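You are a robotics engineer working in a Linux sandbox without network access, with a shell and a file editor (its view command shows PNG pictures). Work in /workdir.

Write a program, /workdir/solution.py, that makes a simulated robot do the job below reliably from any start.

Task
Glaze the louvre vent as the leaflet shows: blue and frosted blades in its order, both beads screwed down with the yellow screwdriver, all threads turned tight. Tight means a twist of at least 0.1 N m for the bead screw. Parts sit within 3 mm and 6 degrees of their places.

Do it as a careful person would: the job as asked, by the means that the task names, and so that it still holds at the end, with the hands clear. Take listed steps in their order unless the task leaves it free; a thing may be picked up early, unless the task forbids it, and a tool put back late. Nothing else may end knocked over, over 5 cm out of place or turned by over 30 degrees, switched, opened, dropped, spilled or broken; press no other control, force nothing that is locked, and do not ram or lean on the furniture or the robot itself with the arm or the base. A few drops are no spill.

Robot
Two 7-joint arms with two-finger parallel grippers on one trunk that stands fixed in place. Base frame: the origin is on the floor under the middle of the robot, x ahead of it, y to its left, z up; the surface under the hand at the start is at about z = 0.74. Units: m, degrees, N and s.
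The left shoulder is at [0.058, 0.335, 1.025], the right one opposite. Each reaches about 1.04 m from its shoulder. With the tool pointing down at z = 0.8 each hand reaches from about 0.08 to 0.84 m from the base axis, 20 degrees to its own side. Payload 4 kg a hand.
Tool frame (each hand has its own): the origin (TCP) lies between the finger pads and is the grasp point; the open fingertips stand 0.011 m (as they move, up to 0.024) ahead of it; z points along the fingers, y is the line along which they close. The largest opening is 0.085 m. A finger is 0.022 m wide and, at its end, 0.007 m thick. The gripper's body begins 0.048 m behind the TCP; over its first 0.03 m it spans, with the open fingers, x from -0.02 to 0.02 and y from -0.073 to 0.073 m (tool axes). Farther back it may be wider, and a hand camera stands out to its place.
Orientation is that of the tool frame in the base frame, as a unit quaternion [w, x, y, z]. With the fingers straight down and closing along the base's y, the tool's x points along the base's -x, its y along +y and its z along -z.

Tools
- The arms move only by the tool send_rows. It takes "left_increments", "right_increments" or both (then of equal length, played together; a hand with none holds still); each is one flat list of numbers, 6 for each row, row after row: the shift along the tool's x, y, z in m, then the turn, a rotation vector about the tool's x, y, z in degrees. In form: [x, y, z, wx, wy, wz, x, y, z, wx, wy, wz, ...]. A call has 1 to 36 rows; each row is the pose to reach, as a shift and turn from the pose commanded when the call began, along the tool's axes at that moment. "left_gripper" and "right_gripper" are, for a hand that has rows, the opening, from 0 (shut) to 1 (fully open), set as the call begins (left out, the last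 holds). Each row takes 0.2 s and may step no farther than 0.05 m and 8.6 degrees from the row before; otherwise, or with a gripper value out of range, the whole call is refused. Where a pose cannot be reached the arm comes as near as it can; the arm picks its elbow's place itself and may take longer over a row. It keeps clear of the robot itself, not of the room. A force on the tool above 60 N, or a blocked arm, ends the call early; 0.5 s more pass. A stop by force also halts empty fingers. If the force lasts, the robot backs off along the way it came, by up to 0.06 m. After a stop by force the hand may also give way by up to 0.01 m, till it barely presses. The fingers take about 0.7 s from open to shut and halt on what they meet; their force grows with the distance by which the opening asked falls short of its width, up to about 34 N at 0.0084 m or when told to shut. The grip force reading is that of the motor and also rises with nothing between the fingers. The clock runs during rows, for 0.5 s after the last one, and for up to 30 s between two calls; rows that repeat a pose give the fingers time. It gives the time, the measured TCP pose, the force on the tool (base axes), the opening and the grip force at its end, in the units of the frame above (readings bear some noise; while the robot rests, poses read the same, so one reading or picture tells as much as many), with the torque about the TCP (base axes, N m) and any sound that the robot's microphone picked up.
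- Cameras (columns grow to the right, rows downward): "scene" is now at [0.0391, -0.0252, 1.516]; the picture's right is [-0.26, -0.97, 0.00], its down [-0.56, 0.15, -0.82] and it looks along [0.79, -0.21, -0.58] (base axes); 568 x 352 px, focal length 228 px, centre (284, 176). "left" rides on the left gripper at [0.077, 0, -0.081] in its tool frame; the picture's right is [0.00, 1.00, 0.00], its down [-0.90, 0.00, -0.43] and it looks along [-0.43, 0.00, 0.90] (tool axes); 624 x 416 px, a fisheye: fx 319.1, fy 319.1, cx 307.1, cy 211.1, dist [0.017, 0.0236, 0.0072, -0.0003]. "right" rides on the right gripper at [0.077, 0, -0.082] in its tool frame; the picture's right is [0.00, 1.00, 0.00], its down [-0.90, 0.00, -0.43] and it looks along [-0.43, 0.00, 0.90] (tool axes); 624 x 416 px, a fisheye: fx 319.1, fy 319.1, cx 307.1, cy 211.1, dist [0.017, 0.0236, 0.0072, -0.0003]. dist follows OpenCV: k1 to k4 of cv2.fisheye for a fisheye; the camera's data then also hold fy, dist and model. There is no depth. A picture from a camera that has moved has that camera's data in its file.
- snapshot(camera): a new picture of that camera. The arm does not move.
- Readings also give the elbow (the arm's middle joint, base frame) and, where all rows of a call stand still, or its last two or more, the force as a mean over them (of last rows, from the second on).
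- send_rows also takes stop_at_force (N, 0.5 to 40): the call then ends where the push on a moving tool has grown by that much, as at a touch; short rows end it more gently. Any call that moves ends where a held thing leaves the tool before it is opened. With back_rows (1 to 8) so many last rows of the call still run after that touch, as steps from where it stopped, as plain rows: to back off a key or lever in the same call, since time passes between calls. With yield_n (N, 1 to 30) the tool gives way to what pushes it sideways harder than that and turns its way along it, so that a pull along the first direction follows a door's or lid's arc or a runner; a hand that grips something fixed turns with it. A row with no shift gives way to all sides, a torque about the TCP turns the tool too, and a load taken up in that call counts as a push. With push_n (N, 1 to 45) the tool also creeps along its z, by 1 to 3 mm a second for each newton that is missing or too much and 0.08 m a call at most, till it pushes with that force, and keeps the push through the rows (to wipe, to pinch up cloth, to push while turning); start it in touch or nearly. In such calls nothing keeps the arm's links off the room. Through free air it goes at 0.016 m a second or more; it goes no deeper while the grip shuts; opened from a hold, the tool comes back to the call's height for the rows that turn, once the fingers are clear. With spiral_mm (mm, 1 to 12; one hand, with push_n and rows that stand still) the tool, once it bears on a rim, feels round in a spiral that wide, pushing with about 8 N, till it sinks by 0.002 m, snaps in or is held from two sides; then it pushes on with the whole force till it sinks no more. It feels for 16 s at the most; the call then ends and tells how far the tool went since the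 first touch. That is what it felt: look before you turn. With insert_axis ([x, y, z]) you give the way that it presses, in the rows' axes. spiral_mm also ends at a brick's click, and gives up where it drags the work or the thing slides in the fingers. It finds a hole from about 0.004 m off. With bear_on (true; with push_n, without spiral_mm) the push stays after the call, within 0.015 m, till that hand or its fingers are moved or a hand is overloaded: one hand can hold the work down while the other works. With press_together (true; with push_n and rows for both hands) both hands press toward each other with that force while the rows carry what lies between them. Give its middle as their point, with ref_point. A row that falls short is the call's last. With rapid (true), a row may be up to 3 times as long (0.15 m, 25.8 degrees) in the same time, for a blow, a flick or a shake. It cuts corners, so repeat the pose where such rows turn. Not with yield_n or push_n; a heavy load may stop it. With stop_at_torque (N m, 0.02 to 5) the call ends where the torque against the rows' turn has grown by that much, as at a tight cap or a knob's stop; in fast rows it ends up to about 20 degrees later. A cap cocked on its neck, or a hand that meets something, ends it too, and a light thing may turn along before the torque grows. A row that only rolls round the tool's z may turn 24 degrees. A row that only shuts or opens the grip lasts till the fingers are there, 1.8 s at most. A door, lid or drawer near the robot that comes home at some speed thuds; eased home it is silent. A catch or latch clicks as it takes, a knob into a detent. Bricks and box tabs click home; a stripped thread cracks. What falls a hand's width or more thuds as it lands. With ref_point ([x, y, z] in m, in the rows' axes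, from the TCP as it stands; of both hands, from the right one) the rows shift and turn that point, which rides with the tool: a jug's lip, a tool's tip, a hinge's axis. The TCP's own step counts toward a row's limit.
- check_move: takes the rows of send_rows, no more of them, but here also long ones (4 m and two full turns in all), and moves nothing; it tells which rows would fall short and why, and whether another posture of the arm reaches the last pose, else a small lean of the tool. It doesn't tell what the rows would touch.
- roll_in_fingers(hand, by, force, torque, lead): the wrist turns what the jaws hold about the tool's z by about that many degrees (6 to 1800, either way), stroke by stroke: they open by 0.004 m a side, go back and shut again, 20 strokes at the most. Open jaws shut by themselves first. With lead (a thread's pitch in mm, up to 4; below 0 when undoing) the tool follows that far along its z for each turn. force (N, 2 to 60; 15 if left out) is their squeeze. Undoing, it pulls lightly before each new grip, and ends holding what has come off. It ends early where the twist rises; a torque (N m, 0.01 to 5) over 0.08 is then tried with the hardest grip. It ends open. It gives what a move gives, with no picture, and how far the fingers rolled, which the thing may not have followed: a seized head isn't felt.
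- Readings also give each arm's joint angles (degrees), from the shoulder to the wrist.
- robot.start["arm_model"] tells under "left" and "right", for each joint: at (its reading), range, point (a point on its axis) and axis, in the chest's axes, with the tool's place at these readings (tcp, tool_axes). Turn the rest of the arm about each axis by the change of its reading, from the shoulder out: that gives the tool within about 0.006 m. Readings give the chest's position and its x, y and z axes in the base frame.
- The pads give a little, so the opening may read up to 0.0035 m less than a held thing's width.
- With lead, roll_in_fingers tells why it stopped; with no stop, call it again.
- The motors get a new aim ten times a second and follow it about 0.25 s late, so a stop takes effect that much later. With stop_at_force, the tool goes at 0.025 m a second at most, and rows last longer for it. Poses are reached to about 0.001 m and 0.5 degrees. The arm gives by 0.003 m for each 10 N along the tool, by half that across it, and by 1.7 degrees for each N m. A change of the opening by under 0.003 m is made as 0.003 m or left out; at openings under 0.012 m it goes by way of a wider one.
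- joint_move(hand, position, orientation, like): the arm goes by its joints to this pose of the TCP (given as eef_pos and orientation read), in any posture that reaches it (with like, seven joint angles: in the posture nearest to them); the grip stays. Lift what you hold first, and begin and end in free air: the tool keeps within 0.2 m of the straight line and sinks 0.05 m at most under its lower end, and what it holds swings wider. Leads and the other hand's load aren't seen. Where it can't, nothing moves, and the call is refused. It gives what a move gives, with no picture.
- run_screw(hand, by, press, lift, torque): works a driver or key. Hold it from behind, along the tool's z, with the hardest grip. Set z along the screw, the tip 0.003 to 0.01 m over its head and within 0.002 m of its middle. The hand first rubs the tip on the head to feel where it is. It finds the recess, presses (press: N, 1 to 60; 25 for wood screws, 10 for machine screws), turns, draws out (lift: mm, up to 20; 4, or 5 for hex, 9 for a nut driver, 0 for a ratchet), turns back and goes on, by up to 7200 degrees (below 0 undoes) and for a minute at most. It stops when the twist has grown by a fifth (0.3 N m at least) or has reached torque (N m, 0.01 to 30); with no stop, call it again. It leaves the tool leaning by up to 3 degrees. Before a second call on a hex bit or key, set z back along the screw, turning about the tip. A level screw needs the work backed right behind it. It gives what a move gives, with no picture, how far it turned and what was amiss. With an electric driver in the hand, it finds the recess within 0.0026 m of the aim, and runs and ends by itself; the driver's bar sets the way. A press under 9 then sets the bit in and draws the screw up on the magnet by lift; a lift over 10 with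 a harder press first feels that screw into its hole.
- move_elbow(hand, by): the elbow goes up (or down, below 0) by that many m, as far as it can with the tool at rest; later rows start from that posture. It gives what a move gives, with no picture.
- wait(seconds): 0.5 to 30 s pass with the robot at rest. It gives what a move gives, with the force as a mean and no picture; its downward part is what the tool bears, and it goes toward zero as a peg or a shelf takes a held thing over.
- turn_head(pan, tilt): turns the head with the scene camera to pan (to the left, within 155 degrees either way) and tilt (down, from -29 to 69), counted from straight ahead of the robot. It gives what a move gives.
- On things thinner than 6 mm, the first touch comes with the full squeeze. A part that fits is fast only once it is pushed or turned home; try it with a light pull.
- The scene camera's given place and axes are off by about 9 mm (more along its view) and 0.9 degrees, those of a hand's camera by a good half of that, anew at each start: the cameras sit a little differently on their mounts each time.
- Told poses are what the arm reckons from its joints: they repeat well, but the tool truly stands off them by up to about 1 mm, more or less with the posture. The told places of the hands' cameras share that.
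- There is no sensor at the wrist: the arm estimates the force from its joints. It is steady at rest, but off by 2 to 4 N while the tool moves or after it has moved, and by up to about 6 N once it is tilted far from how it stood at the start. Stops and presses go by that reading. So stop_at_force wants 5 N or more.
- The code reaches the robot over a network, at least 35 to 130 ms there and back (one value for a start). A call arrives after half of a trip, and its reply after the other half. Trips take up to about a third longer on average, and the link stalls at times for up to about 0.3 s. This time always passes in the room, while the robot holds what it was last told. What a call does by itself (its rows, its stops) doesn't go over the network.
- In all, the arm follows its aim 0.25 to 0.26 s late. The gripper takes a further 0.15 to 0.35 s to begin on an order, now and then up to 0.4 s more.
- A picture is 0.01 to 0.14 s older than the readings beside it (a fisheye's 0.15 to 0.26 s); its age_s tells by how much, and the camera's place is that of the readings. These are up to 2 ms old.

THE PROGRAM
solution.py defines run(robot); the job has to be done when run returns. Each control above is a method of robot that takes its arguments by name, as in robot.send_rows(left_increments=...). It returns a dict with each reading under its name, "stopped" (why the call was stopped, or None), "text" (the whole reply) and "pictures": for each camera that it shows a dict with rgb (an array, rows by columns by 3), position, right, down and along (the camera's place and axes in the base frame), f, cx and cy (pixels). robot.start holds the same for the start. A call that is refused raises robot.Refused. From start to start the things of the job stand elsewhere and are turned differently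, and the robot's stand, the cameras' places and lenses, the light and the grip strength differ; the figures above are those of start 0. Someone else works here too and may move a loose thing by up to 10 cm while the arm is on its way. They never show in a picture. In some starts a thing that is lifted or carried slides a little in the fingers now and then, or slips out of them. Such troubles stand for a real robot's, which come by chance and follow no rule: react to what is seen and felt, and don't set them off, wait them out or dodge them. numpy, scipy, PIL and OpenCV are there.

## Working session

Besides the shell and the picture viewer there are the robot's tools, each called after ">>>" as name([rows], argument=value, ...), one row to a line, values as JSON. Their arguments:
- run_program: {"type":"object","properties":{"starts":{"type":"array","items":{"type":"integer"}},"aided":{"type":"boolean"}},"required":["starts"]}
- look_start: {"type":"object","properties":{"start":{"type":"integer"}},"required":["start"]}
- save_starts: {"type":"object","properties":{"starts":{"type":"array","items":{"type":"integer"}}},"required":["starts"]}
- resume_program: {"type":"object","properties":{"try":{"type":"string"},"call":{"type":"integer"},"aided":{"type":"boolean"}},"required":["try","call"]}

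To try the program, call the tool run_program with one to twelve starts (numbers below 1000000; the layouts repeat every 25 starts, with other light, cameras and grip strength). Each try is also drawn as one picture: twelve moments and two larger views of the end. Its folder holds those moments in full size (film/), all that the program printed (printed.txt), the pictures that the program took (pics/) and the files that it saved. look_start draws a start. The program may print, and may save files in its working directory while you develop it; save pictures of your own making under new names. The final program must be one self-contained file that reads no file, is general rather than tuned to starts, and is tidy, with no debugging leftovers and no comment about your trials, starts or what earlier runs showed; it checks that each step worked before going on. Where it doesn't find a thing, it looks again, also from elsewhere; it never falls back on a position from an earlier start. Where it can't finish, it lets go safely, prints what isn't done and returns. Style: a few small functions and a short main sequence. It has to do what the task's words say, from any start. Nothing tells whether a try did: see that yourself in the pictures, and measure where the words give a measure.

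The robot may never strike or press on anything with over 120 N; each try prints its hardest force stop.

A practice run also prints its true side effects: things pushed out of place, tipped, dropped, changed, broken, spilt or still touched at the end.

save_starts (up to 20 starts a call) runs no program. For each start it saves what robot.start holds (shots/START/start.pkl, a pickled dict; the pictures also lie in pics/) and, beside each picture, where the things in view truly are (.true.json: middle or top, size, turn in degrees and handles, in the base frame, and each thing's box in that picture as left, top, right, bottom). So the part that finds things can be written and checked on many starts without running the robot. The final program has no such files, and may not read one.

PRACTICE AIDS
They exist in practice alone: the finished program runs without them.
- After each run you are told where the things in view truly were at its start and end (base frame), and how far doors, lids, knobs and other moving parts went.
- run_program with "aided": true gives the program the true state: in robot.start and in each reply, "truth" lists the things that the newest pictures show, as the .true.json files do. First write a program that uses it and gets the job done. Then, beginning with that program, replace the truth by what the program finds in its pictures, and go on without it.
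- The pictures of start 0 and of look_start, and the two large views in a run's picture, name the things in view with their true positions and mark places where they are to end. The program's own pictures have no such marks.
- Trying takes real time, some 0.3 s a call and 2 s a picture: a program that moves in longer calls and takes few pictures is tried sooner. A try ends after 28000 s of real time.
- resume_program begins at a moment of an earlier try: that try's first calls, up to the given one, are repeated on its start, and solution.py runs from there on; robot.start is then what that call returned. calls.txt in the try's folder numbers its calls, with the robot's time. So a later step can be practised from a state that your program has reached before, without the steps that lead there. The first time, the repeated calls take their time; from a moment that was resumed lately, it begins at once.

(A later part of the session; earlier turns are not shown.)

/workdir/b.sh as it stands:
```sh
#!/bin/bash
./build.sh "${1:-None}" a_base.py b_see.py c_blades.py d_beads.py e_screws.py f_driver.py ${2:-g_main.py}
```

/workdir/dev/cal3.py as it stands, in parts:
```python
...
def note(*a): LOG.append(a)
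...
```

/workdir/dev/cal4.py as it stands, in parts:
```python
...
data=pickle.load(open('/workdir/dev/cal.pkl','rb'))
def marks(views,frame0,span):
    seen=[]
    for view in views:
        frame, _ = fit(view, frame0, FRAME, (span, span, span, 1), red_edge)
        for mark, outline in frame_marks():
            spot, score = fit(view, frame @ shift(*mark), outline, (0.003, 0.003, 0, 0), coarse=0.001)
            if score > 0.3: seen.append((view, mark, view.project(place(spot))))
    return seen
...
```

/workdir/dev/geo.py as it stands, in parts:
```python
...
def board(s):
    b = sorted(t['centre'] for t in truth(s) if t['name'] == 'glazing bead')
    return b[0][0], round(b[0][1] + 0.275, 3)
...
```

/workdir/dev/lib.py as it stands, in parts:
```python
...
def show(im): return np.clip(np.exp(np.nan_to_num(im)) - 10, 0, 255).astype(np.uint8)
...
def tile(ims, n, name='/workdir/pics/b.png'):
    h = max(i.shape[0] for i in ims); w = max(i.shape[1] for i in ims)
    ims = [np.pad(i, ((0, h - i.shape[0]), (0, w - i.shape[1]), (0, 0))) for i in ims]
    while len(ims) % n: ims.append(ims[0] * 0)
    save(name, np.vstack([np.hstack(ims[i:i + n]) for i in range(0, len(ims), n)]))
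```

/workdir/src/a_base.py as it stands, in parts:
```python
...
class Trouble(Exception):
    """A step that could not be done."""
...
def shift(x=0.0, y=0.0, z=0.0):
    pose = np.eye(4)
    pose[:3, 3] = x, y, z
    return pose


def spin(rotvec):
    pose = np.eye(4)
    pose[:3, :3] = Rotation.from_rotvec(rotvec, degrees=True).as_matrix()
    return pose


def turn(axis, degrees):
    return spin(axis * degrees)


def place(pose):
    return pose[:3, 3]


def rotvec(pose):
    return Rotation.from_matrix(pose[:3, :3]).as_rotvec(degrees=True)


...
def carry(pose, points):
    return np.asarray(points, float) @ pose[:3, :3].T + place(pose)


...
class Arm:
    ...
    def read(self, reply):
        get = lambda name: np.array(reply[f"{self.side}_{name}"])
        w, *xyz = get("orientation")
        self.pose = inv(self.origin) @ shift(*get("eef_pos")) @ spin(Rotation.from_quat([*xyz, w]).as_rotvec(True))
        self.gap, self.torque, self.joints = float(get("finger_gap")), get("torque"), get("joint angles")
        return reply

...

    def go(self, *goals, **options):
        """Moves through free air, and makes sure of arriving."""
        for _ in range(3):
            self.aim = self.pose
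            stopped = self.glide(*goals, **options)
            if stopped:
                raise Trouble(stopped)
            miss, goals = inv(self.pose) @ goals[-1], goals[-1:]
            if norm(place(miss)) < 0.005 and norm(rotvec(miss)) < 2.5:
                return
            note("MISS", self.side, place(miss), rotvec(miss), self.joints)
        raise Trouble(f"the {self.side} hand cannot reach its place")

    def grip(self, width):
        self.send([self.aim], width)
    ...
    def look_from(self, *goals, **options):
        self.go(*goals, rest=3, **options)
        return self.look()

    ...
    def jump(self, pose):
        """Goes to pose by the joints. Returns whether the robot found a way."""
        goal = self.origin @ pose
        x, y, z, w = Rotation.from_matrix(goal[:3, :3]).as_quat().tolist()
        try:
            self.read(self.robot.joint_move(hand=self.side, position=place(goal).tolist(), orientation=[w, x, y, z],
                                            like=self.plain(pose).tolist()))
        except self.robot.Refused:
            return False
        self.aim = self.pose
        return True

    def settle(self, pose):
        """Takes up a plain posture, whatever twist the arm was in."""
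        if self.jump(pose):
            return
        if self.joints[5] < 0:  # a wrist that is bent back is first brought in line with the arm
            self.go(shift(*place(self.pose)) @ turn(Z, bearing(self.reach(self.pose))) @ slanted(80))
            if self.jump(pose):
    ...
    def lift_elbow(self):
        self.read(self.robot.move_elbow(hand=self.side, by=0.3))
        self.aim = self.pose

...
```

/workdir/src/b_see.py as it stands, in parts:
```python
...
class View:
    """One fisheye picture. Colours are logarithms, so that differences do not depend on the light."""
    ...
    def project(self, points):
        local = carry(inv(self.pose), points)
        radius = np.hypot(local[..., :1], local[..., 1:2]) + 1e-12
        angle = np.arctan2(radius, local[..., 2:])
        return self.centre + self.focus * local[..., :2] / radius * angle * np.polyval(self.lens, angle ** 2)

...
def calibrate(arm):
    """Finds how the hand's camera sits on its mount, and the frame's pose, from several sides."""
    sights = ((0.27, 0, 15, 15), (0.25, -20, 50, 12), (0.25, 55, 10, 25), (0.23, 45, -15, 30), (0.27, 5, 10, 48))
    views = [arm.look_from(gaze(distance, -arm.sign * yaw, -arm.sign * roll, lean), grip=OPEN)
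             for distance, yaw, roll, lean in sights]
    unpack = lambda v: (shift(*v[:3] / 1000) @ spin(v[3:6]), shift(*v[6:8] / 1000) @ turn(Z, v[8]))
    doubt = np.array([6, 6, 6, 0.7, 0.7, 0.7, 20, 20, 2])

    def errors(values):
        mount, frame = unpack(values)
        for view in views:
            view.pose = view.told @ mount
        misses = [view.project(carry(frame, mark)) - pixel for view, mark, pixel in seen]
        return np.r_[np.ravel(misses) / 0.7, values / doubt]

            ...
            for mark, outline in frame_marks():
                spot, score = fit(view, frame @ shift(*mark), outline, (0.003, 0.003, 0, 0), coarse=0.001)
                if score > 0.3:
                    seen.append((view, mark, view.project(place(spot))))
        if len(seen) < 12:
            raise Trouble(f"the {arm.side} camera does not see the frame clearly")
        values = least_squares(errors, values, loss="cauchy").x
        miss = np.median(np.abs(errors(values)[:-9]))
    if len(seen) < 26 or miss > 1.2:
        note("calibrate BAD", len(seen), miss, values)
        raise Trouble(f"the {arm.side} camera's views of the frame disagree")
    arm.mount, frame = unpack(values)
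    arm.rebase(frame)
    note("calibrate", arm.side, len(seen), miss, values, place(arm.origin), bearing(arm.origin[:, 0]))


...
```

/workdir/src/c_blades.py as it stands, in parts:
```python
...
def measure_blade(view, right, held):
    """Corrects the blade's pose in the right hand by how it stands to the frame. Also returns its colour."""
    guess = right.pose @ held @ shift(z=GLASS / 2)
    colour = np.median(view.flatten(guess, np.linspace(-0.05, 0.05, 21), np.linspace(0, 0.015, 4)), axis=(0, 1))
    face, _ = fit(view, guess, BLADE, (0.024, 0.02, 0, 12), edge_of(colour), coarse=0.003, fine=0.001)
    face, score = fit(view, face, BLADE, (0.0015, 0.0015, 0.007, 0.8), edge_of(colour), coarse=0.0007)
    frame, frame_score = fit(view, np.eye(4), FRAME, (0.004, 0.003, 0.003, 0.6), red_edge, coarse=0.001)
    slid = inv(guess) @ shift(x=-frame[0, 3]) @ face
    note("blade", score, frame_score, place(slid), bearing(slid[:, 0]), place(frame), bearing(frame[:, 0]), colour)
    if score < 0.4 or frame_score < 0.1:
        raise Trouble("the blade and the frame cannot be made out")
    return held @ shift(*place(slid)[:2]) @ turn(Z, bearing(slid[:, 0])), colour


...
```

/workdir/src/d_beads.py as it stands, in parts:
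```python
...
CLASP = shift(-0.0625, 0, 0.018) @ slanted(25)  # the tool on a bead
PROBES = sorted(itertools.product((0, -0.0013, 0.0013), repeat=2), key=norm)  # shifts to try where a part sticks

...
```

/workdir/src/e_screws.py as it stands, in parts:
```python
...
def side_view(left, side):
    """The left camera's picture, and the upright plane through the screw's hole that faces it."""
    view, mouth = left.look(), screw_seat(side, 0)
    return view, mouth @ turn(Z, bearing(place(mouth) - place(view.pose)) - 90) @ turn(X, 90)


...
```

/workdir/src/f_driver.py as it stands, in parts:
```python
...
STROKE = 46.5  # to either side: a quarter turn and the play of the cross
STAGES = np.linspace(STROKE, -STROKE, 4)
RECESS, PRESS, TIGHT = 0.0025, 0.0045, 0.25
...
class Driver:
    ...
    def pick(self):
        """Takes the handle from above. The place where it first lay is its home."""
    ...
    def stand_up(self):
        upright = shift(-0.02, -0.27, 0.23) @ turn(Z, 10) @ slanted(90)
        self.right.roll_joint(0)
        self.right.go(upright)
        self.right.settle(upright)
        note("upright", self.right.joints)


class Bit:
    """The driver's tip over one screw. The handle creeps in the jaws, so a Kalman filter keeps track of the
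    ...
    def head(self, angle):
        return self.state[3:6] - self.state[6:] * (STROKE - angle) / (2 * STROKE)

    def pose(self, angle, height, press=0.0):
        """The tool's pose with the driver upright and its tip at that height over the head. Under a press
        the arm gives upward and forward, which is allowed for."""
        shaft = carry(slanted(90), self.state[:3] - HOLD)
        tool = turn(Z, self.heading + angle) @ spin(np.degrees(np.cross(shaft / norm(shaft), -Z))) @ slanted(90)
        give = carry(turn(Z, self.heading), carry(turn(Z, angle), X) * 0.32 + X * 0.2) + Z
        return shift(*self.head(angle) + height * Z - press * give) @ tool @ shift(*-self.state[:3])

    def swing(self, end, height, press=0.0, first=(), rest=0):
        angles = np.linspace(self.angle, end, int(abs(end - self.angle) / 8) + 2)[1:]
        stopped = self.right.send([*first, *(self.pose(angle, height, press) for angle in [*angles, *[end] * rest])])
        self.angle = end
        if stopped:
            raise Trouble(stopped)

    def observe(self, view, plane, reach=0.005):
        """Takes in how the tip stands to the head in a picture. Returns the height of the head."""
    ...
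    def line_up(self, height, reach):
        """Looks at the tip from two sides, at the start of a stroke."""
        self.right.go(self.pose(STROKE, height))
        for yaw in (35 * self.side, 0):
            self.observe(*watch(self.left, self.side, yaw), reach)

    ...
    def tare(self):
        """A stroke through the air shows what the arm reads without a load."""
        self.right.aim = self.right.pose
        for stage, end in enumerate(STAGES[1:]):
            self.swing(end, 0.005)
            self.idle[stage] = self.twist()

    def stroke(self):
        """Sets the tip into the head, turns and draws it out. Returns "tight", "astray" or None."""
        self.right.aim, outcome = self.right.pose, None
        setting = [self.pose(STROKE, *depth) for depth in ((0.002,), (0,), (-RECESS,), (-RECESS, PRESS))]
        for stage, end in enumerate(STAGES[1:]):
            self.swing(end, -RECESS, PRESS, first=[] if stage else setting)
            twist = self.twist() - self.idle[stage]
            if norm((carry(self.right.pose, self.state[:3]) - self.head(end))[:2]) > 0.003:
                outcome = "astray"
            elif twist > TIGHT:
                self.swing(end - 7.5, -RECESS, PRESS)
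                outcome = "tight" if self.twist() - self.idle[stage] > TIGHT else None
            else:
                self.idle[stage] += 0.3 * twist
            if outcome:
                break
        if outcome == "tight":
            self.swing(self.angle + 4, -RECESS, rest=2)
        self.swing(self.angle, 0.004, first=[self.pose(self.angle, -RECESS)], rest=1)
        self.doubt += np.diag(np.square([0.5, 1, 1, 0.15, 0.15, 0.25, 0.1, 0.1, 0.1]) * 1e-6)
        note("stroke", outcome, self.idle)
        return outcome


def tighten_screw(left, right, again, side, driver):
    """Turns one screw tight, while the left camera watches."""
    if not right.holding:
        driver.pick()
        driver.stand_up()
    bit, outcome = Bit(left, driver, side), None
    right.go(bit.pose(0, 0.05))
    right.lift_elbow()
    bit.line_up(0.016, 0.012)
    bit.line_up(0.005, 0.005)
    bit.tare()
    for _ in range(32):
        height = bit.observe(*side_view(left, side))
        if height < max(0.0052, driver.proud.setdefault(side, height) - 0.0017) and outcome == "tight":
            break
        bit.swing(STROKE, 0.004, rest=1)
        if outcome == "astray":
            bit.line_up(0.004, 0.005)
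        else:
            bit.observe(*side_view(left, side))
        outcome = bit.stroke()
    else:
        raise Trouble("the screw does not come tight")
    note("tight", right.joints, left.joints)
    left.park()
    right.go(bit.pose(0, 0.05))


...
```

```bash
cd /workdir; sed -n '90,128p' runs/027_start42/notes.txt | cut -c1-230; echo; sed -n '84,135p' runs/027_start48/notes.txt | cut -c1-230; echo;  sed -n '96,122p' runs/027_start33/notes.txt | cut -c1-230
```

```text
[445|269] driver 0.6099 [-0.048 -0.359 -0.049] 0.0
[452|275] screw [-0.0228 -0.1125 -0.056 ] [0.1, 0.1] [-0.0235 -0.0983 -0.061 ] [0. 0. 1.]
[458|279] screw [-0.3228  0.0496 -0.056 ] [0.04, 0.04] [-0.3101  0.0418 -0.058 ] [-0.4891 -0.8471  0.2079]
[464|283] screw [-0.3247  0.0651 -0.056 ] [0.03, 0.03] [-0.3031  0.0667 -0.058 ] [ 0.1699 -0.9633  0.2079]
[473|289] screw [ 0.012 -0.349 -0.056] [0.21, 0.23] [ 0.0003 -0.3608 -0.073 ] [-0.9633 -0.1699  0.2079]
[478|293] screw [-0.1833 -0.3391 -0.056 ] [0.42, 0.38] [-0.1818 -0.3406 -0.046 ] [0. 0. 1.]
[482|295] screw near 0.7809 [-0.1816 -0.3406 -0.046 ] 0.0 0.0109 [ 34.5  36.6  37.  138.4  28.3 -31.9 -40.6]
[492|303] aim right 0.996 [0.0812 0.0002 0.01  ] 0.4217 [-0.0005 -0.0018  0.    ] [ 31.1  54.8  -6.2  63.8  39.   31.6 -51.6]
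[497|306] aim left 0.9881 [0.0831 0.     0.0089] 0.7149 [0.0838 0.     0.0158] [ -2.7  61.4   8.5  77.5 -96.7  69.3  54.5]
[502|308] screw down [ 0.0002 -0.001  -0.0085] 0.0104
[505|312] screw in [-0.0006  0.0062  0.    ]
[516|318] driver 0.6421 [-0.048 -0.359 -0.049] 0.0
[524|324] screw [ 0.0212  0.0385 -0.056 ] [0.06, 0.0] [ 0.0267  0.0585 -0.046 ] [0. 0. 1.]
[530|328] screw [-0.0143  0.0384 -0.056 ] [0.06, 0.02] [-0.0156  0.0584 -0.046 ] [0. 0. 1.]
[539|333] EXTRA [('right hand out of reach, approached as far as the arm can', 'row 4 (row 4: joint 4 at its end (1 is at the shoulder); short by 0.006 m and 4.0 degrees)')]
[539|333] MISS right [ 0.0004  0.0186 -0.002 ] [ 9.8816 -0.1086  4.5613] [  -5.1   25.   -57.4  145.    97.3   34.3 -138.3]
[540|334] EXTRA [('right hand out of reach, approached as far as the arm can', 'row 1 (row 1: joint 4 at its end (1 is at the shoulder); short by 0.009 m and 5.0 degrees)')]
[540|334] MISS right [ 0.0003  0.0187 -0.0021] [9.7843 0.0311 4.5191] [ -11.6   32.   -69.6  144.8   95.3   44.1 -136.8]
[541|335] EXTRA [('right hand out of reach, approached as far as the arm can', 'row 1 (row 1: joint 4 at its end (1 is at the shoulder); short by 0.009 m and 5.0 degrees)')]
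[541|335] MISS right [ 0.0005  0.0179 -0.0025] [9.3366 0.1329 4.4011] [ -15.9   44.3  -83.6  145.1   93.6   60.1 -136.3]
[541|335] TROUBLE near screw the right hand cannot reach its place
[553|341] head 0.0071 [-0.006   0.0028  0.    ]
[553|341] screw in None
[561|347] driver 0.6291 [-0.048 -0.359 -0.049] 0.0
[569|353] screw [-0.0179  0.0383 -0.056 ] [0.06, 0.0] [-0.0104  0.0583 -0.046 ] [0. 0. 1.]
[575|357] screw [ 0.0218  0.0383 -0.056 ] [0.06, 0.01] [ 0.0286  0.0583 -0.046 ] [0. 0. 1.]
[586|365] screw [-0.1701 -0.0954 -0.056 ] [0.46, 0.37] [-0.1703 -0.1004 -0.046 ] [0. 0. 1.]
[590|367] screw near 0.5075 [-0.1703 -0.1009 -0.046 ] 0.0 0.0109 [  27.1   41.9  -23.7  114.6  100.1   39.9 -131.8]
[598|374] aim right 0.9995 [-0.083   0.0002  0.01  ] 0.4165 [ 0.0003 -0.002   0.    ] [ 27.5  44.  -27.3  95.2  81.5  37.8 -98.8]
[602|377] aim left 0.9845 [-0.0811  0.      0.0089] 0.7267 [-0.0794  0.      0.0166] [  -2.6   51.    11.   113.1 -102.4   76.2   80. ]
[605|379] screw down [-0.0001 -0.     -0.0079] 0.0104
[609|383] screw in [-0.0008  0.0072  0.    ]
[616|387] driver 0.6558 [-0.048 -0.359 -0.049] 0.0
[630|390] driver near 0.4619 [-0.046 -0.358 -0.049] 0.0 [-15.6  56.2 -42.1  61.2  35.4  74.1 157.9]
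[646|397] upright [-21.5  48.8 -44.  126.1  -0.8 -76.1  31.5]
[650|399] EXTRA [('right hand out of reach, approached as far as the arm can', 'row 1')]
[655|402] see 46 0.8694 [-1.2  6.8] [2.  3.8] [-169.    0.   23.   82.    0.   18.    0.    0.    0.] [-1.4 -1.  15.6]
[657|404] see 46 0.5413 [-0.8  6.8] [0.8 0.4] [-167.7    1.2   19.4   82.     0.1   17.7    0.     0.     0. ] [-1.1 -4.8 17.5]
[660|407] see 46 0.7509 [-1.2  6.4] [0.2 0. ] [-167.     0.2   20.2   82.     0.1   17.5    0.     0.     0. ] [ 0.7 -0.8  5.4]

[412|252] STOP stopped in row 6 (right hand): the force on the tool changed by as much as was asked; the commanded pose now l
[412|252] screw down [ 0.0002  0.0005 -0.0017] 0.0112
[414|254] STOP stopped in row 6 (right hand): the force on the tool changed by as much as was asked; the commanded pose now l
[414|254] screw down [-0.0007 -0.0016 -0.0022] 0.0112
[417|256] STOP stopped in row 6 (right hand): the force on the tool changed by as much as was asked; the commanded pose now l
[417|256] screw down [ 0.0005  0.0013 -0.0017] 0.0112
[420|258] STOP stopped in row 7 (right hand): the force on the tool changed by as much as was asked; the commanded pose now l
[420|258] screw down [-0.0015  0.0002 -0.002 ] 0.0112
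[422|260] STOP stopped in row 5 (right hand): the force on the tool changed by as much as was asked; the commanded pose now l
[422|260] screw down [ 0.0013  0.0005 -0.0017] 0.0112
[425|262] screw down [-0.0009 -0.0021 -0.0084] 0.0108
[428|266] screw in [-0.0012  0.007   0.    ]
[440|272] driver 0.6359 [-0.06  -0.361 -0.049] 0.0
[446|278] screw [-0.0257 -0.1127 -0.056 ] [0.09, 0.08] [-0.0482 -0.1007 -0.058 ] [-0.9781  0.      0.2079]
[456|286] screw [-0.1668 -0.0747 -0.056 ] [0.47, 0.33] [-0.1618 -0.0777 -0.046 ] [0. 0. 1.]
[459|288] screw near 0.4639 [-0.1616 -0.0797 -0.046 ] 0.0 0.0109 [  18.6   42.2  -28.5  117.   106.5   40.2 -131.1]
[466|295] aim right 0.9905 [-0.0829 -0.0003  0.01  ] 0.75 [-0.0015 -0.0037  0.    ] [  19.2   41.6  -30.7  102.4   89.    34.9 -101.4]
[471|298] aim left 0.9542 [-0.0811  0.      0.0098] 0.6696 [-0.0814  0.      0.0156] [   3.8   50.5   10.2  114.6 -109.3   73.7   80.6]
[474|300] STOP stopped in row 7 (right hand): the force on the tool changed by as much as was asked; the commanded pose now l
[474|300] screw down [ 0.      0.0004 -0.0015] 0.0112
[477|302] STOP stopped in row 7 (right hand): the force on the tool changed by as much as was asked; the commanded pose now l
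[477|302] screw down [-0.0003 -0.0012 -0.002 ] 0.0112
[480|304] STOP stopped in row 6 (right hand): the force on the tool changed by as much as was asked; the commanded pose now l
[480|304] screw down [ 0.0003  0.0015 -0.0015] 0.0112
[482|306] STOP stopped in row 6 (right hand): the force on the tool changed by as much as was asked; the commanded pose now l
[482|306] screw down [-0.0015 -0.0002 -0.0016] 0.0112
[484|308] STOP stopped in row 6 (right hand): the force on the tool changed by as much as was asked; the commanded pose now l
[484|308] screw down [ 0.0013  0.0001 -0.0016] 0.0112
[487|310] STOP stopped in row 7 (right hand): the force on the tool changed by as much as was asked; the commanded pose now l
[487|310] screw down [-0.0013 -0.0012 -0.0021] 0.0112
[490|312] STOP stopped in row 5 (right hand): the force on the tool changed by as much as was asked; the commanded pose now l
[490|312] screw down [-0.0011  0.0008 -0.0016] 0.0112
[492|314] STOP stopped in row 6 (right hand): the force on the tool changed by as much as was asked; the commanded pose now l
[492|314] screw down [ 0.0015 -0.0005 -0.0017] 0.0112
[495|316] STOP stopped in row 7 (right hand): the force on the tool changed by as much as was asked; the commanded pose now l
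[495|316] screw down [ 0.0012  0.0001 -0.0018] 0.0112
[495|316] TROUBLE near screw the screw does not go into its hole
[513|323] STOP stopped in row 7 (right hand): the force on the tool changed by as much as was asked; the commanded pose now l
[523|328] head 0.0235 [-0.006   0.0028  0.    ]
[523|328] screw in None
[529|334] driver 0.6418 [-0.06  -0.361 -0.049] 0.0
[536|340] screw [-0.0271 -0.1127 -0.056 ] [0.1, 0.08] [-0.0341 -0.1009 -0.058 ] [-0.9781  0.      0.2079]
[542|344] screw [-0.1622 -0.0915 -0.056 ] [0.53, 0.47] [-0.1607 -0.0962 -0.058 ] [ 0.1699 -0.9633  0.2079]
[551|347] screw near 0.7399 [-0.1625 -0.0957 -0.058 ] -77.0 0.0016 [   4.6   52.4  -36.9   79.9   33.5   59.1 -126.6]
[558|352] REFUSED joint_move it found no way there; nothing moved
[569|358] aim right 0.9988 [-0.0802  0.0006  0.01  ] 0.6953 [ 0.001  -0.0037 -0.    ] [  17.    72.4  -44.5  121.7  155.2  102.2 -144.7]
[572|361] aim left 0.9554 [-0.081   0.      0.0092] 0.6494 [-0.0792  0.0001  0.015 ] [   3.5   50.6    9.8  114.6 -109.2   73.5   81. ]
[575|363] screw down [ 0.0006 -0.0002 -0.0084] 0.0108
[579|367] screw in [-0.0006  0.007   0.    ]
[593|373] driver 0.6543 [-0.06  -0.362 -0.049] 0.0
[606|376] driver near 0.4953 [-0.058  -0.3575 -0.049 ] 0.0 [-24.3  60.6 -55.4  60.9  46.9  78.7 158.7]
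[621|383] upright [-30.7  49.2 -43.8 124.7   9.3 -69.6  28.7]

[449|275] driver 0.6595 [-0.046 -0.36  -0.049] 0.0
[456|281] screw [-0.1339 -0.165  -0.056 ] [0.49, 0.36] [-0.1349 -0.164  -0.046 ] [0. 0. 1.]
[459|283] screw near 0.588 [-0.1351 -0.1635 -0.046 ] 0.0 0.0096 [  67.3   47.5   50.4  118.2   62.3  -13.5 -104.3]
[468|290] aim right 0.9953 [0.0821 0.0002 0.01  ] 0.413 [-0.0003 -0.001   0.    ] [ 29.   55.1 -11.1  64.4  46.1  32.9 -55.9]
[472|293] aim left 0.9665 [0.0819 0.     0.0096] 0.6105 [ 0.082  -0.      0.0174] [ -3.5  61.5   7.2  76.9 -95.5  68.6  54.1]
[475|295] screw down [-0.0004  0.0004 -0.0084] 0.0108
[478|299] screw in [ 0.     0.007 -0.   ]
[487|305] driver 0.6453 [-0.046 -0.359 -0.049] 0.0
[494|311] screw [-0.0211 -0.1147 -0.056 ] [0.07, 0.08] [-0.0207 -0.0984 -0.073 ] [-0.9633  0.1699  0.2079]
[503|319] screw [-0.1586 -0.1216 -0.056 ] [0.49, 0.35] [-0.1589 -0.1259 -0.046 ] [0. 0. 1.]
[506|321] screw near 0.1921 [-0.1649 -0.1304 -0.046 ] 0.0 0.0109 [  21.4   41.9  -26.7  116.   102.8   40.2 -131.1]
[506|321] TROUBLE near screw the screw is no longer where it was
[516|327] head 0.0414 [-0.006   0.0026 -0.    ]
[516|327] screw in None
[524|333] driver 0.6326 [-0.046 -0.359 -0.049] 0.0
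[531|339] screw [-0.1489 -0.0422 -0.056 ] [0.65, 0.49] [-0.1505 -0.0471 -0.058 ] [-0.1699 -0.9633  0.2079]
[538|342] screw near 0.7501 [-0.1493 -0.0457 -0.058 ] -94.0 0.0016 [  16.4   57.6  -36.3   67.    33.3   65.4 -153.7]
[546|347] REFUSED joint_move it found no way there; nothing moved
[557|353] aim right 0.9757 [-0.081   0.0012  0.01  ] 0.6989 [ 0.0005 -0.0003  0.    ] [  22.4   74.6  -49.1  113.3  150.   102.4 -139.6]
[561|356] aim left 0.9564 [-0.0811  0.      0.0098] 0.5837 [-0.0814  0.      0.0178] [  -2.7   50.9   10.6  112.8 -102.6   75.5   79.7]
[564|358] screw down [-0.0008  0.0003 -0.0084] 0.0104
[567|362] screw in [0.     0.0074 0.    ]
[580|368] driver 0.6358 [-0.046 -0.359 -0.049] 0.0
[593|371] driver near 0.5115 [-0.044  -0.3595 -0.049 ] 0.0 [-15.3  55.6 -41.   61.6  34.4  73.5 158. ]
[609|378] upright [-20.7  48.5 -43.2 126.6  -1.4 -77.   31. ]
[612|380] EXTRA [('right hand out of reach, approached as far as the arm can', 'row 1')]
[618|383] see 46 0.933 [-0.2  6.8] [2.8 2.8] [-169.    0.   23.   82.    0.   18.    0.    0.    0.] [ 1.4 -0.3 16.3]
```

```bash
cd /workdir; cp -r src src_027; python - <<'EOF'
def edit(p,*pairs):
    s=open(p).read()
    for a,b in pairs:
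        assert s.count(a)==1,(p,a,s.count(a)); s=s.replace(a,b)
    open(p,'w').write(s)
edit('src/a_base.py',
('''    def go(self, *goals, **options):
        """Moves through free air, and makes sure of arriving."""
''','''    def approach(self, *goals, **options):
        """Moves through free air, as near to the last goal as the arm can come. Returns whether it arrived."""
'''),
('''                return
            note("MISS", self.side, place(miss), rotvec(miss), self.joints)
        raise Trouble(f"the {self.side} hand cannot reach its place")
''','''                return True
            note("MISS", self.side, place(miss), rotvec(miss), self.joints)
        return False

    def go(self, *goals, **options):
        if not self.approach(*goals, **options):
            raise Trouble(f"the {self.side} hand cannot reach its place")
'''),
('''        self.go(*goals, rest=3, **options)
''','''        self.approach(*goals, rest=3, **options)
'''))
edit('src/c_blades.py',("(0.024, 0.02, 0, 12)","(0.024, 0.02, 0, 20)"))
edit('src/d_beads.py',("PROBES = sorted(itertools.product((0, -0.0013, 0.0013), repeat=2), key=norm)  # shifts to try where a part sticks",
"PROBES = sorted(0.0013 * np.array(list(itertools.product((0, -1, 1), (0, -1, 1, -2, 2)))), key=norm)  # where a part sticks"))
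s=open('src/f_driver.py').read()
old=s[s.index('    def stroke(self):'):s.index('    note("tight"')]
new='''    def stroke(self):
        """Sets the tip into the head, turns and draws it out. Returns whether the tip strayed,
        and the twist that the screw stood against, if it did."""
        self.right.aim, resistance = self.right.pose, 0.0
        setting = [self.pose(STROKE, *depth) for depth in ((0.002,), (0,), (-RECESS,), (-RECESS, PRESS))]
        for stage, end in enumerate(STAGES[1:]):
            self.swing(end, -RECESS, PRESS, first=[] if stage else setting)
            twist = self.twist() - self.idle[stage]
            astray = norm((carry(self.right.pose, self.state[:3]) - self.head(end))[:2]) > 0.003
            if astray:
                break
            if twist < TIGHT:
                self.idle[stage] += 0.3 * twist
                continue
            self.swing(end - 7.5, -RECESS, PRESS)
            further = self.twist() - self.idle[stage]
            if further > TIGHT:
                resistance = (twist + further) / 2
                self.swing(self.angle + 4, -RECESS, rest=2)
                break
        self.swing(self.angle, 0.004, first=[self.pose(self.angle, -RECESS)], rest=1)
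        self.doubt += np.diag(np.square([0.5, 1, 1, 0.15, 0.15, 0.25, 0.1, 0.1, 0.1]) * 1e-6)
        note("stroke", "astray" if astray else "tight" if resistance else None, self.idle)
        return astray, resistance


def tighten_screw(left, right, again, side, driver):
    """Turns one screw till the left camera sees its head down and the arm feels it resist, once hard or twice."""
    if not right.holding:
        driver.pick()
        driver.stand_up()
    bit, astray, resistance, felt = Bit(left, driver, side), False, 0.0, 0.0
    right.go(bit.pose(0, 0.05))
    right.lift_elbow()
    bit.line_up(0.016, 0.012)
    bit.line_up(0.005, 0.005)
    bit.tare()
    for _ in range(40):
        height = bit.observe(*side_view(left, side))
        if height < max(0.0052, driver.proud.setdefault(side, height) - 0.0017):
            felt += resistance
        if felt > 1.8 * TIGHT:
            break
        bit.swing(STROKE, 0.004, rest=1)
        if astray:
            bit.line_up(0.004, 0.005)
        else:
            bit.observe(*side_view(left, side))
        astray, resistance = bit.stroke()
    else:
        raise Trouble("the screw does not come tight")
'''
edit('src/f_driver.py',(old,new))
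EOF
cat build.sh; sleep 200; cat /tmp/cal3.txt
```

```text
#!/bin/bash
# usage: build.sh "REPLAY value" parts...
r=$1; shift; cd /workdir/src; { cat "$@"; echo "REPLAY = $r"; cat dev_wrap.py; } > ../solution.py; python -m py_compile ../solution.py
multiprocessing.pool.RemoteTraceback: 
"""
Traceback (most recent call last):
  File "/workdir/dev/cal3.py", line 17, in one
    f=find_frame(A(R[:1],BENCH,'right')); e=inv(F)@BENCH@f; s+=' find %.2f %5.1f %5.1f'%(LOG[-1][1],*place(e)[:2]*1000)
  File "/workdir/src/b_see.py", line 178, in find_frame
    frame, score = fit(view, frame, FRAME_HOLES, (0.045, 0.03, 0.02, 4), coarse=0.0015, fine=0.0006)
                   ~~~^^^^^^^^^^^^^^^^^^^^^^^^^^^^^^^^^^^^^^^^^^^^^^^^^^^^^^^^^^^^^^^^^^^^^^^^^^^^^^
  File "/workdir/src/b_see.py", line 96, in fit
    scores = np.array([np.nan_to_num(contrast(*[view.colour(carry(pose @ turn(Z, t), side) + offsets[:, None])
                                                ~~~~~~~~~~~^^^^^^^^^^^^^^^^^^^^^^^^^^^^^^^^^^^^^^^^^^^^^^^^^^^
  File "/workdir/src/b_see.py", line 24, in colour
    return cv2.remap(self.image, pixels, None, cv2.INTER_LINEAR, borderValue=(np.nan,) * 3)
           ~~~~~~~~~^^^^^^^^^^^^^^^^^^^^^^^^^^^^^^^^^^^^^^^^^^^^^^^^^^^^^^^^^^^^^^^^^^^^^^^
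cv2.error: OpenCV(4.12.0) /io/opencv/modules/imgproc/src/imgwarp.cpp:1713: error: (-215:Assertion failed) dst.cols < SHRT_MAX && dst.rows < SHRT_MAX && src.cols < SHRT_MAX && src.rows < SHRT_MAX in function 'remap'

"""

The above exception was the direct cause of the following exception:

Traceback (most recent call last):
  File "/workdir/dev/cal3.py", line 29, in <module>
    for s in p.imap(one,list(data)): print(s)
             ~~~~~~^^^^^^^^^^^^^^^^
cv2.error: OpenCV(4.12.0) /io/opencv/modules/imgproc/src/imgwarp.cpp:1713: error: (-215:Assertion failed) dst.cols < SHRT_MAX && dst.rows < SHRT_MAX && src.cols < SHRT_MAX && src.rows < SHRT_MAX in function 'remap'
```

```bash
cd /workdir; sed -i 's/FRAME_HOLES, (0.045, 0.03, 0.02, 4)/FRAME_HOLES, (0.04, 0.025, 0.02, 4)/' src/b_see.py; time OMP_NUM_THREADS=1 python dev/cal3.py 1 0.012
```

```text
021_start1   find 0.98  -6.4   3.0 2.5s | [29 0.55 -0.2 -1.0 -0.46] | [29 0.41 -0.4 -0.8 -0.34] 10.6s
021_start11  find 0.96  -1.8   4.5 2.5s | [29 0.46  1.4 -0.7 -0.10] | [29 0.55 -1.4 -0.5 -0.14] 10.6s
021_start16  find 1.00  -0.3   1.3 2.4s | [29 0.36  0.8 -1.1  0.04] | [29 0.60 -0.6 -0.4 -0.21] 11.1s
021_start4   find 0.98  -1.0   2.0 2.4s | [29 0.54  1.6  0.4 -0.03] | [29 0.33  0.1 -1.1 -0.35] 11.2s
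022_start1   find 0.98  -6.4   2.3 2.3s | [29 0.59  0.1 -1.2 -0.48] | [29 0.36 -0.1 -0.4 -0.60] 10.7s
022_start11  find 0.97  -1.8   4.0 2.2s | [29 0.42  0.8 -1.6 -0.18] | [29 0.44 -0.7 -0.5 -0.12] 10.5s
022_start13  find 0.99   3.6   1.5 2.2s | [29 0.44 -0.2  0.1  0.19] | [29 0.57 -0.5 -1.0 -0.18] 11.6s
022_start18  find 0.93   1.8   2.9 2.2s | [29 0.54  0.9 -0.7 -0.37] | [29 0.46  0.1 -0.0 -0.30] 10.9s
022_start22  find 0.98   0.5   1.6 2.4s | [29 0.62  0.9 -0.5  0.10] | [29 0.55 -0.1 -0.9 -0.38] 11.5s
022_start4   find 0.98  -1.0   1.7 2.4s | [29 0.49  1.4  0.9 -0.00] | [29 0.53  0.1 -1.7  0.57] 11.7s
022_start7   find 0.95   1.5   3.8 2.4s | [29 0.51  0.1  0.1 -0.16] | [29 0.62  0.7  0.6 -0.36] 11.0s
022_start9   find 0.98   5.4  -7.4 2.3s | [29 0.45  1.0  0.3 -0.06] | [29 0.38  1.2  0.5  0.06] 11.3s
027_start27  find 1.00   4.9   7.7 3.0s | [29 0.45  0.5  0.2 -0.20] | [29 0.31 -0.2 -0.1 -0.09] 12.6s
027_start28  find 0.94   1.0  -1.6 3.0s | [29 0.42 -0.0  0.2  0.03] | [29 0.40 -1.1 -0.9 -0.29] 12.8s
027_start30  find 1.00  -0.5  -1.6 2.9s | [29 0.67  2.0  1.0  0.14] | [29 0.50  0.2  0.6 -0.33] 10.9s
027_start33  find 0.99  -1.1  -6.3 2.8s | [29 0.36 -0.5 -1.8 -0.39] | [29 0.25  0.8 -0.8 -0.36] 11.7s
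027_start35  find 1.00   0.1   4.1 2.3s | [29 0.40 -0.0 -0.5 -0.05] | [29 0.63 -2.5  0.9 -0.00] 11.4s
027_start37  find 0.97  -1.9   0.3 2.5s | [29 0.36 -0.3  0.3  0.21] | [29 0.37  0.7 -0.2  0.03] 10.6s
027_start39  find 1.00  -2.0  -1.4 2.4s | [29 0.34  0.7 -0.2 -0.00] | [29 0.35  1.7  0.2 -0.03] 11.2s
027_start40  find 0.99  -3.3  -1.9 2.5s | [29 0.32  0.1 -0.1 -0.13] | [29 0.41 -0.6  0.2 -0.25] 11.0s
027_start42  find 0.99   4.1  -1.8 2.5s | [29 0.34 -0.1 -0.9 -0.00] | [29 0.33 -0.4 -0.9 -0.49] 11.3s
027_start44  find 0.99   0.6   1.7 2.3s | [29 0.30 -0.9  0.9  0.22] | [29 0.58  0.9  1.5  0.02] 11.3s
027_start45  find 0.99  -3.1   4.1 2.4s | [29 0.29  0.4  0.0 -0.20] | [29 0.33  0.5 -0.6 -0.25] 11.3s
027_start48  find 0.99  -6.2  -3.2 2.4s | [29 0.91  2.3  1.4  1.31] | [29 0.81 -1.0 -0.0 -0.03] 11.2s
real	5m1.818s
user	9m22.484s
sys	0m31.074s
```

```bash
cd /workdir; sed -i 's/if len(seen) < 26 or miss > 1.2:/if len(seen) < 27 or miss > 1.5:/' src/b_see.py; cat > dev/cal5.py <<'EOF'
exec(open('/workdir/dev/cal4.py').read().split('def one')[0])
run_=sys.argv[1]
n=int(run_.split('start')[1])%25; bx,by=board(n)[:2]; F=shift(bx+0.025,by,0.819); rec=data[run_]
R=[p for i,c,p in rec if c=='right']; L=[p for i,c,p in rec if c=='left']; ims=[]
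for P in (R[1:6],L[:5]):
    views=[View({**p,'rgb':cv2.imdecode(p['rgb'],1)},F,np.eye(4)) for p in P]
    unpack = lambda v: (shift(*v[:3] / 1000) @ spin(v[3:6]), shift(*v[6:8] / 1000) @ turn(Z, v[8]))
    def errors(values,doubt):
        mount, frame = unpack(values)
        for view in views: view.pose = view.told @ mount
        misses = [view.project(carry(frame, mark)) - pixel for view, mark, pixel in seen]
        return np.r_[np.ravel(misses) / 0.7, values / doubt]
    values=np.zeros(9); d0=np.array([6,6,6,.7,.7,.7,20,20,2])
    for span in (0.016,0.004,0.002):
        seen=marks(views,unpack(values)[1],span)
        values=least_squares(errors,values,loss='cauchy',args=(d0,)).x
    print(values); e=errors(values,d0)[:-9].reshape(-1,2)*.7
    for v,p in zip(views,P): print(p.get('age_s'),np.round(e[[s[0] is v for s in seen]],1).tolist())
    ims+=[cv2.resize(show(v.image),None,fx=.5,fy=.5) for v in views]
tile(ims,5)
EOF
python dev/cal5.py 027_start48
```

```text
[-3.5048 -3.0903  8.0282  0.2747  0.1005 -0.7933  0.8238  1.5793  0.8319]
0.184 [[-0.3, -0.4], [-0.3, -1.0], [-0.2, 0.2], [-0.2, -0.2], [-0.4, -1.3], [-0.3, -0.7]]
0.17 [[2.8, -0.6], [-0.2, -0.1], [1.5, -0.0], [3.3, 0.1], [2.3, 0.0]]
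0.157 [[-0.4, -2.4], [0.2, -2.0], [-1.7, -2.1], [-0.0, -2.5], [0.5, -2.8], [-0.2, -2.7]]
0.177 [[0.1, 0.3], [-0.6, 0.5], [-0.0, -1.0], [-0.3, 1.0], [-1.0, 0.3], [0.5, 0.1]]
0.178 [[1.8, 1.2], [1.5, 0.5], [0.8, 1.2], [1.1, 0.7], [1.3, 0.2], [0.2, 0.5]]
[-4.6842  2.9579 -3.7615  0.0467  0.9611  0.1472 -0.9533  0.0145 -0.1592]
0.237 [[-1.3, 1.2], [-2.2, 1.1], [-0.9, 1.1], [-1.2, 1.3], [-1.2, 1.2], [-1.3, 0.3]]
0.238 [[0.8, 0.1], [0.2, 0.1], [-0.1, 0.1], [0.5, 0.3], [0.6, -0.2]]
0.258 [[-0.1, 0.7], [0.6, -0.1], [0.4, 0.1], [0.5, 0.5], [0.7, 0.3], [-0.1, 0.4]]
0.248 [[-0.3, -0.4], [-0.4, 0.2], [-0.5, -1.0], [-0.5, -0.8], [-0.6, -1.3], [-1.2, -1.0]]
0.243 [[0.8, -0.7], [0.1, -0.3], [0.6, -0.7], [0.6, -0.4], [0.6, -0.6], [-0.1, -0.8]]
```

```bash
cd /workdir; cat > dev/cal6.py <<'EOF'
exec(open('/workdir/dev/cal4.py').read().split('def one')[0])
def one(run_):
  n=int(run_.split('start')[1])%25; bx,by=board(n)[:2]; F=shift(bx+0.025,by,0.819); rec=data[run_]
  R=[p for i,c,p in rec if c=='right']; L=[p for i,c,p in rec if c=='left']; out=[]
  for P in (R[1:6],L[:5]):
    views=[View({**p,'rgb':cv2.imdecode(p['rgb'],1)},F,np.eye(4)) for p in P]
    unpack = lambda v: (shift(*v[:3] / 1000) @ spin(v[3:6]), shift(*v[6:8] / 1000) @ turn(Z, v[8]))
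    def errors(values,doubt,k=1,s=.7):
        mount, frame = unpack(values)
        for view in views: view.pose = view.told @ mount
        m = np.array([view.project(carry(frame, mark)) - pixel for view, mark, pixel in seen])
        for v in views:
            i=[x[0] is v for x in seen]; m[i]-=(1-k)*m[i].mean(axis=0)
        return np.r_[np.ravel(m) / s, values / doubt]
    values=np.zeros(9); d0=np.array([6,6,6,.7,.7,.7,20,20,2])
    for span in (0.016,0.004,0.002):
        seen=marks(views,unpack(values)[1],span)
        values=least_squares(errors,values,loss='cauchy',args=(d0,)).x
    d1=np.array([4,4,7,.4,.4,.4,20,20,2])
    out.append([values]+[least_squares(errors,values,loss=l,args=(d,k,s)).x for d,k,s,l in ((d0,.3,.5,'cauchy'),(d0,.3,.5,'soft_l1'),(d1,.3,.5,'soft_l1'),(d1,1,1.5,'linear'))])
  return out
with Pool(2) as p: res=np.array(p.map(one,[k for k in data if k[:3]!='021']))
pickle.dump(res,open('/tmp/cal6.pkl','wb'))
print('rms by method'); print(np.sqrt((res**2).mean(axis=(0,1)))); print(np.abs(res).max(axis=(0,1))); print(res[-1])
EOF
time OMP_NUM_THREADS=1 python dev/cal6.py
```

```text
rms by method
[[3.1088 2.938  5.173  0.2705 0.3302 0.3781 0.846  0.8016 0.3043]
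 [3.0927 2.9617 5.1413 0.2816 0.3078 0.3621 0.8349 0.8762 0.2472]
 [3.1565 2.9156 5.1457 0.2761 0.3198 0.3513 0.8109 0.9351 0.2476]
 [3.136  2.8918 5.1497 0.2669 0.3099 0.3231 0.8068 0.9364 0.2347]
 [2.949  2.6804 5.1457 0.2211 0.3012 0.199  0.8862 0.8227 0.2427]]
[[ 7.9987  6.748  14.5334  0.8022  0.9611  0.8279  2.4751  1.8182  0.8319]
 [ 8.0522  6.2049 14.5562  0.762   0.7591  0.9805  2.15    2.3424  0.7112]
 [ 8.1341  6.0928 14.5102  0.7624  0.7548  0.933   2.1201  2.6848  0.5605]
 [ 8.0849  6.136  14.5324  0.7449  0.7293  0.875   2.0838  2.6937  0.5484]
 [ 7.4718  6.4079 14.6966  0.5993  0.6815  0.4364  2.5144  2.1464  0.5955]]
[[[-3.5048 -3.0903  8.0282  0.2747  0.1005 -0.7933  0.8238  1.5793  0.8319]
  [-2.4223 -3.4845  7.428   0.2445  0.1746 -0.685   0.9272  0.3186  0.7112]
  [-2.7417 -2.9287  7.6185  0.3267  0.1778 -0.5282  0.8102  0.3852  0.5329]
  [-2.6824 -2.9211  7.6147  0.3211  0.1684 -0.4935  0.8109  0.3344  0.5017]
  [-2.6684 -3.4914  8.18    0.3981  0.1505 -0.4316  1.8274  0.8654  0.4238]]

 [[-4.6842  2.9579 -3.7615  0.0467  0.9611  0.1472 -0.9533  0.0145 -0.1592]
  [-3.8673  3.2972 -3.5293  0.1882  0.7591  0.1466 -0.5194 -0.2084 -0.0711]
  [-3.8066  3.3793 -3.5438  0.2017  0.7548  0.1388 -0.5781 -0.187  -0.0621]
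  [-3.7239  3.3875 -3.5454  0.2019  0.7293  0.1154 -0.5594 -0.1608 -0.0372]
  [-2.9958  3.2284 -3.6912  0.132   0.5572 -0.0422 -0.7162  0.2126  0.1133]]]
real	3m56.983s
user	6m46.233s
sys	0m22.296s
```

```bash
cd /workdir; python - <<'EOF'
def edit(p,*pairs):
    s=open(p).read()
    for a,b in pairs:
        assert s.count(a)==1,(p,a,s.count(a)); s=s.replace(a,b)
    open(p,'w').write(s)
edit('src/b_see.py',("[6, 6, 6, 0.7, 0.7, 0.7, 20, 20, 2]","[5, 5, 8, 0.45, 0.45, 0.45, 20, 20, 2]"),("np.ravel(misses) / 0.7","np.ravel(misses) / 1.4"),("miss > 1.5","miss > 0.8"))
EOF
time OMP_NUM_THREADS=1 python dev/cal3.py 1 0.012; ./b.sh
```

```text
021_start1   find 0.98  -6.4   3.0 2.2s | [29 0.29 -0.3 -0.9 -0.30] | [29 0.22 -0.6 -0.6 -0.25] 10.0s
021_start11  find 0.96  -1.8   4.5 2.4s | [29 0.21  1.3 -0.9  0.03] | [29 0.27 -1.4 -0.4 -0.20] 10.4s
021_start16  find 1.00  -0.3   1.3 2.2s | [29 0.18  0.7 -1.1  0.04] | [29 0.43 -0.5 -0.4 -0.39] 10.0s
021_start4   find 0.98  -1.0   2.0 2.3s | [29 0.33  1.7  0.4 -0.01] | [29 0.19  0.1 -1.2 -0.32] 10.8s
022_start1   find 0.98  -6.4   2.3 2.1s | [29 0.36  0.1 -1.3 -0.27] | [29 0.27 -0.2 -0.4 -0.38] 10.5s
022_start11  find 0.97  -1.8   4.0 2.2s | [29 0.31  0.7 -1.7 -0.01] | [29 0.21 -0.7 -0.6 -0.24] 10.5s
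022_start13  find 0.99   3.6   1.5 2.2s | [29 0.22 -0.2  0.1  0.28] | [29 0.33 -0.5 -0.9 -0.01] 10.6s
022_start18  find 0.93   1.8   2.9 2.2s | [29 0.29  0.8 -0.9 -0.55] | [29 0.27  0.1 -0.0 -0.32] 10.7s
022_start22  find 0.98   0.5   1.6 2.4s | [29 0.31  0.9 -0.5  0.24] | [29 0.30 -0.0 -0.8 -0.20] 10.2s
022_start4   find 0.98  -1.0   1.7 2.4s | [29 0.32  1.5  0.8  0.02] | [29 0.31  0.2 -1.5 -0.03] 10.4s
022_start7   find 0.95   1.5   3.8 2.3s | [29 0.28  0.1  0.3 -0.03] | [29 0.35  0.5  0.7 -0.19] 10.6s
022_start9   find 0.98   5.4  -7.4 2.3s | [29 0.34  1.0 -0.3  0.01] | [29 0.20  1.1  0.5  0.06] 10.6s
027_start27  find 1.00   4.9   7.7 2.4s | [29 0.23  0.4  0.3 -0.17] | [29 0.15 -0.2 -0.1 -0.14] 9.7s
027_start28  find 0.94   1.0  -1.6 2.3s | [29 0.19 -0.0  0.2  0.15] | [29 0.21 -1.1 -0.9 -0.42] 10.3s
027_start30  find 1.00  -0.5  -1.6 2.0s | [29 0.31  2.1  1.0  0.14] | [29 0.25  0.0  0.5 -0.26] 10.0s
027_start33  find 0.99  -1.1  -6.3 2.1s | [29 0.17 -0.5 -1.8 -0.27] | [29 0.13  0.8 -0.8 -0.36] 9.8s
027_start35  find 1.00   0.1   4.1 2.1s | [29 0.18  0.0 -0.5 -0.18] | [29 0.28 -2.5  0.8  0.16] 9.4s
027_start37  find 0.97  -1.9   0.3 2.2s | [29 0.18 -0.4  0.4 -0.14] | [29 0.20  0.7 -0.3  0.18] 9.3s
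027_start39  find 1.00  -2.0  -1.4 2.1s | [29 0.19  0.8 -0.2 -0.01] | [29 0.20  1.6  0.2  0.15] 10.4s
027_start40  find 0.99  -3.3  -1.9 2.0s | [29 0.18 -0.1 -0.4 -0.06] | [29 0.20 -0.6  0.2 -0.16] 10.0s
027_start42  find 0.99   4.1  -1.8 2.1s | [29 0.17  0.0 -1.0  0.21] | [29 0.21 -0.5 -0.9 -0.25] 10.4s
027_start44  find 0.99   0.6   1.7 2.1s | [29 0.16 -0.9  0.8  0.24] | [29 0.43  0.5  1.5  0.00] 10.4s
027_start45  find 0.99  -3.1   4.1 2.3s | [29 0.15  0.5  0.1 -0.07] | [29 0.16  0.4 -0.6 -0.25] 10.0s
027_start48  find 0.99  -6.2  -3.2 2.5s | [29 0.63  2.3  1.4  0.47] | [29 0.48 -0.7  0.2  0.04] 10.1s
real	4m34.478s
user	8m28.110s
sys	0m30.289s
```

```bash
cd /workdir; sed -i 's/miss > 0.8/miss > 1/' src/b_see.py; ./b.sh
```

```text
(no output)
```

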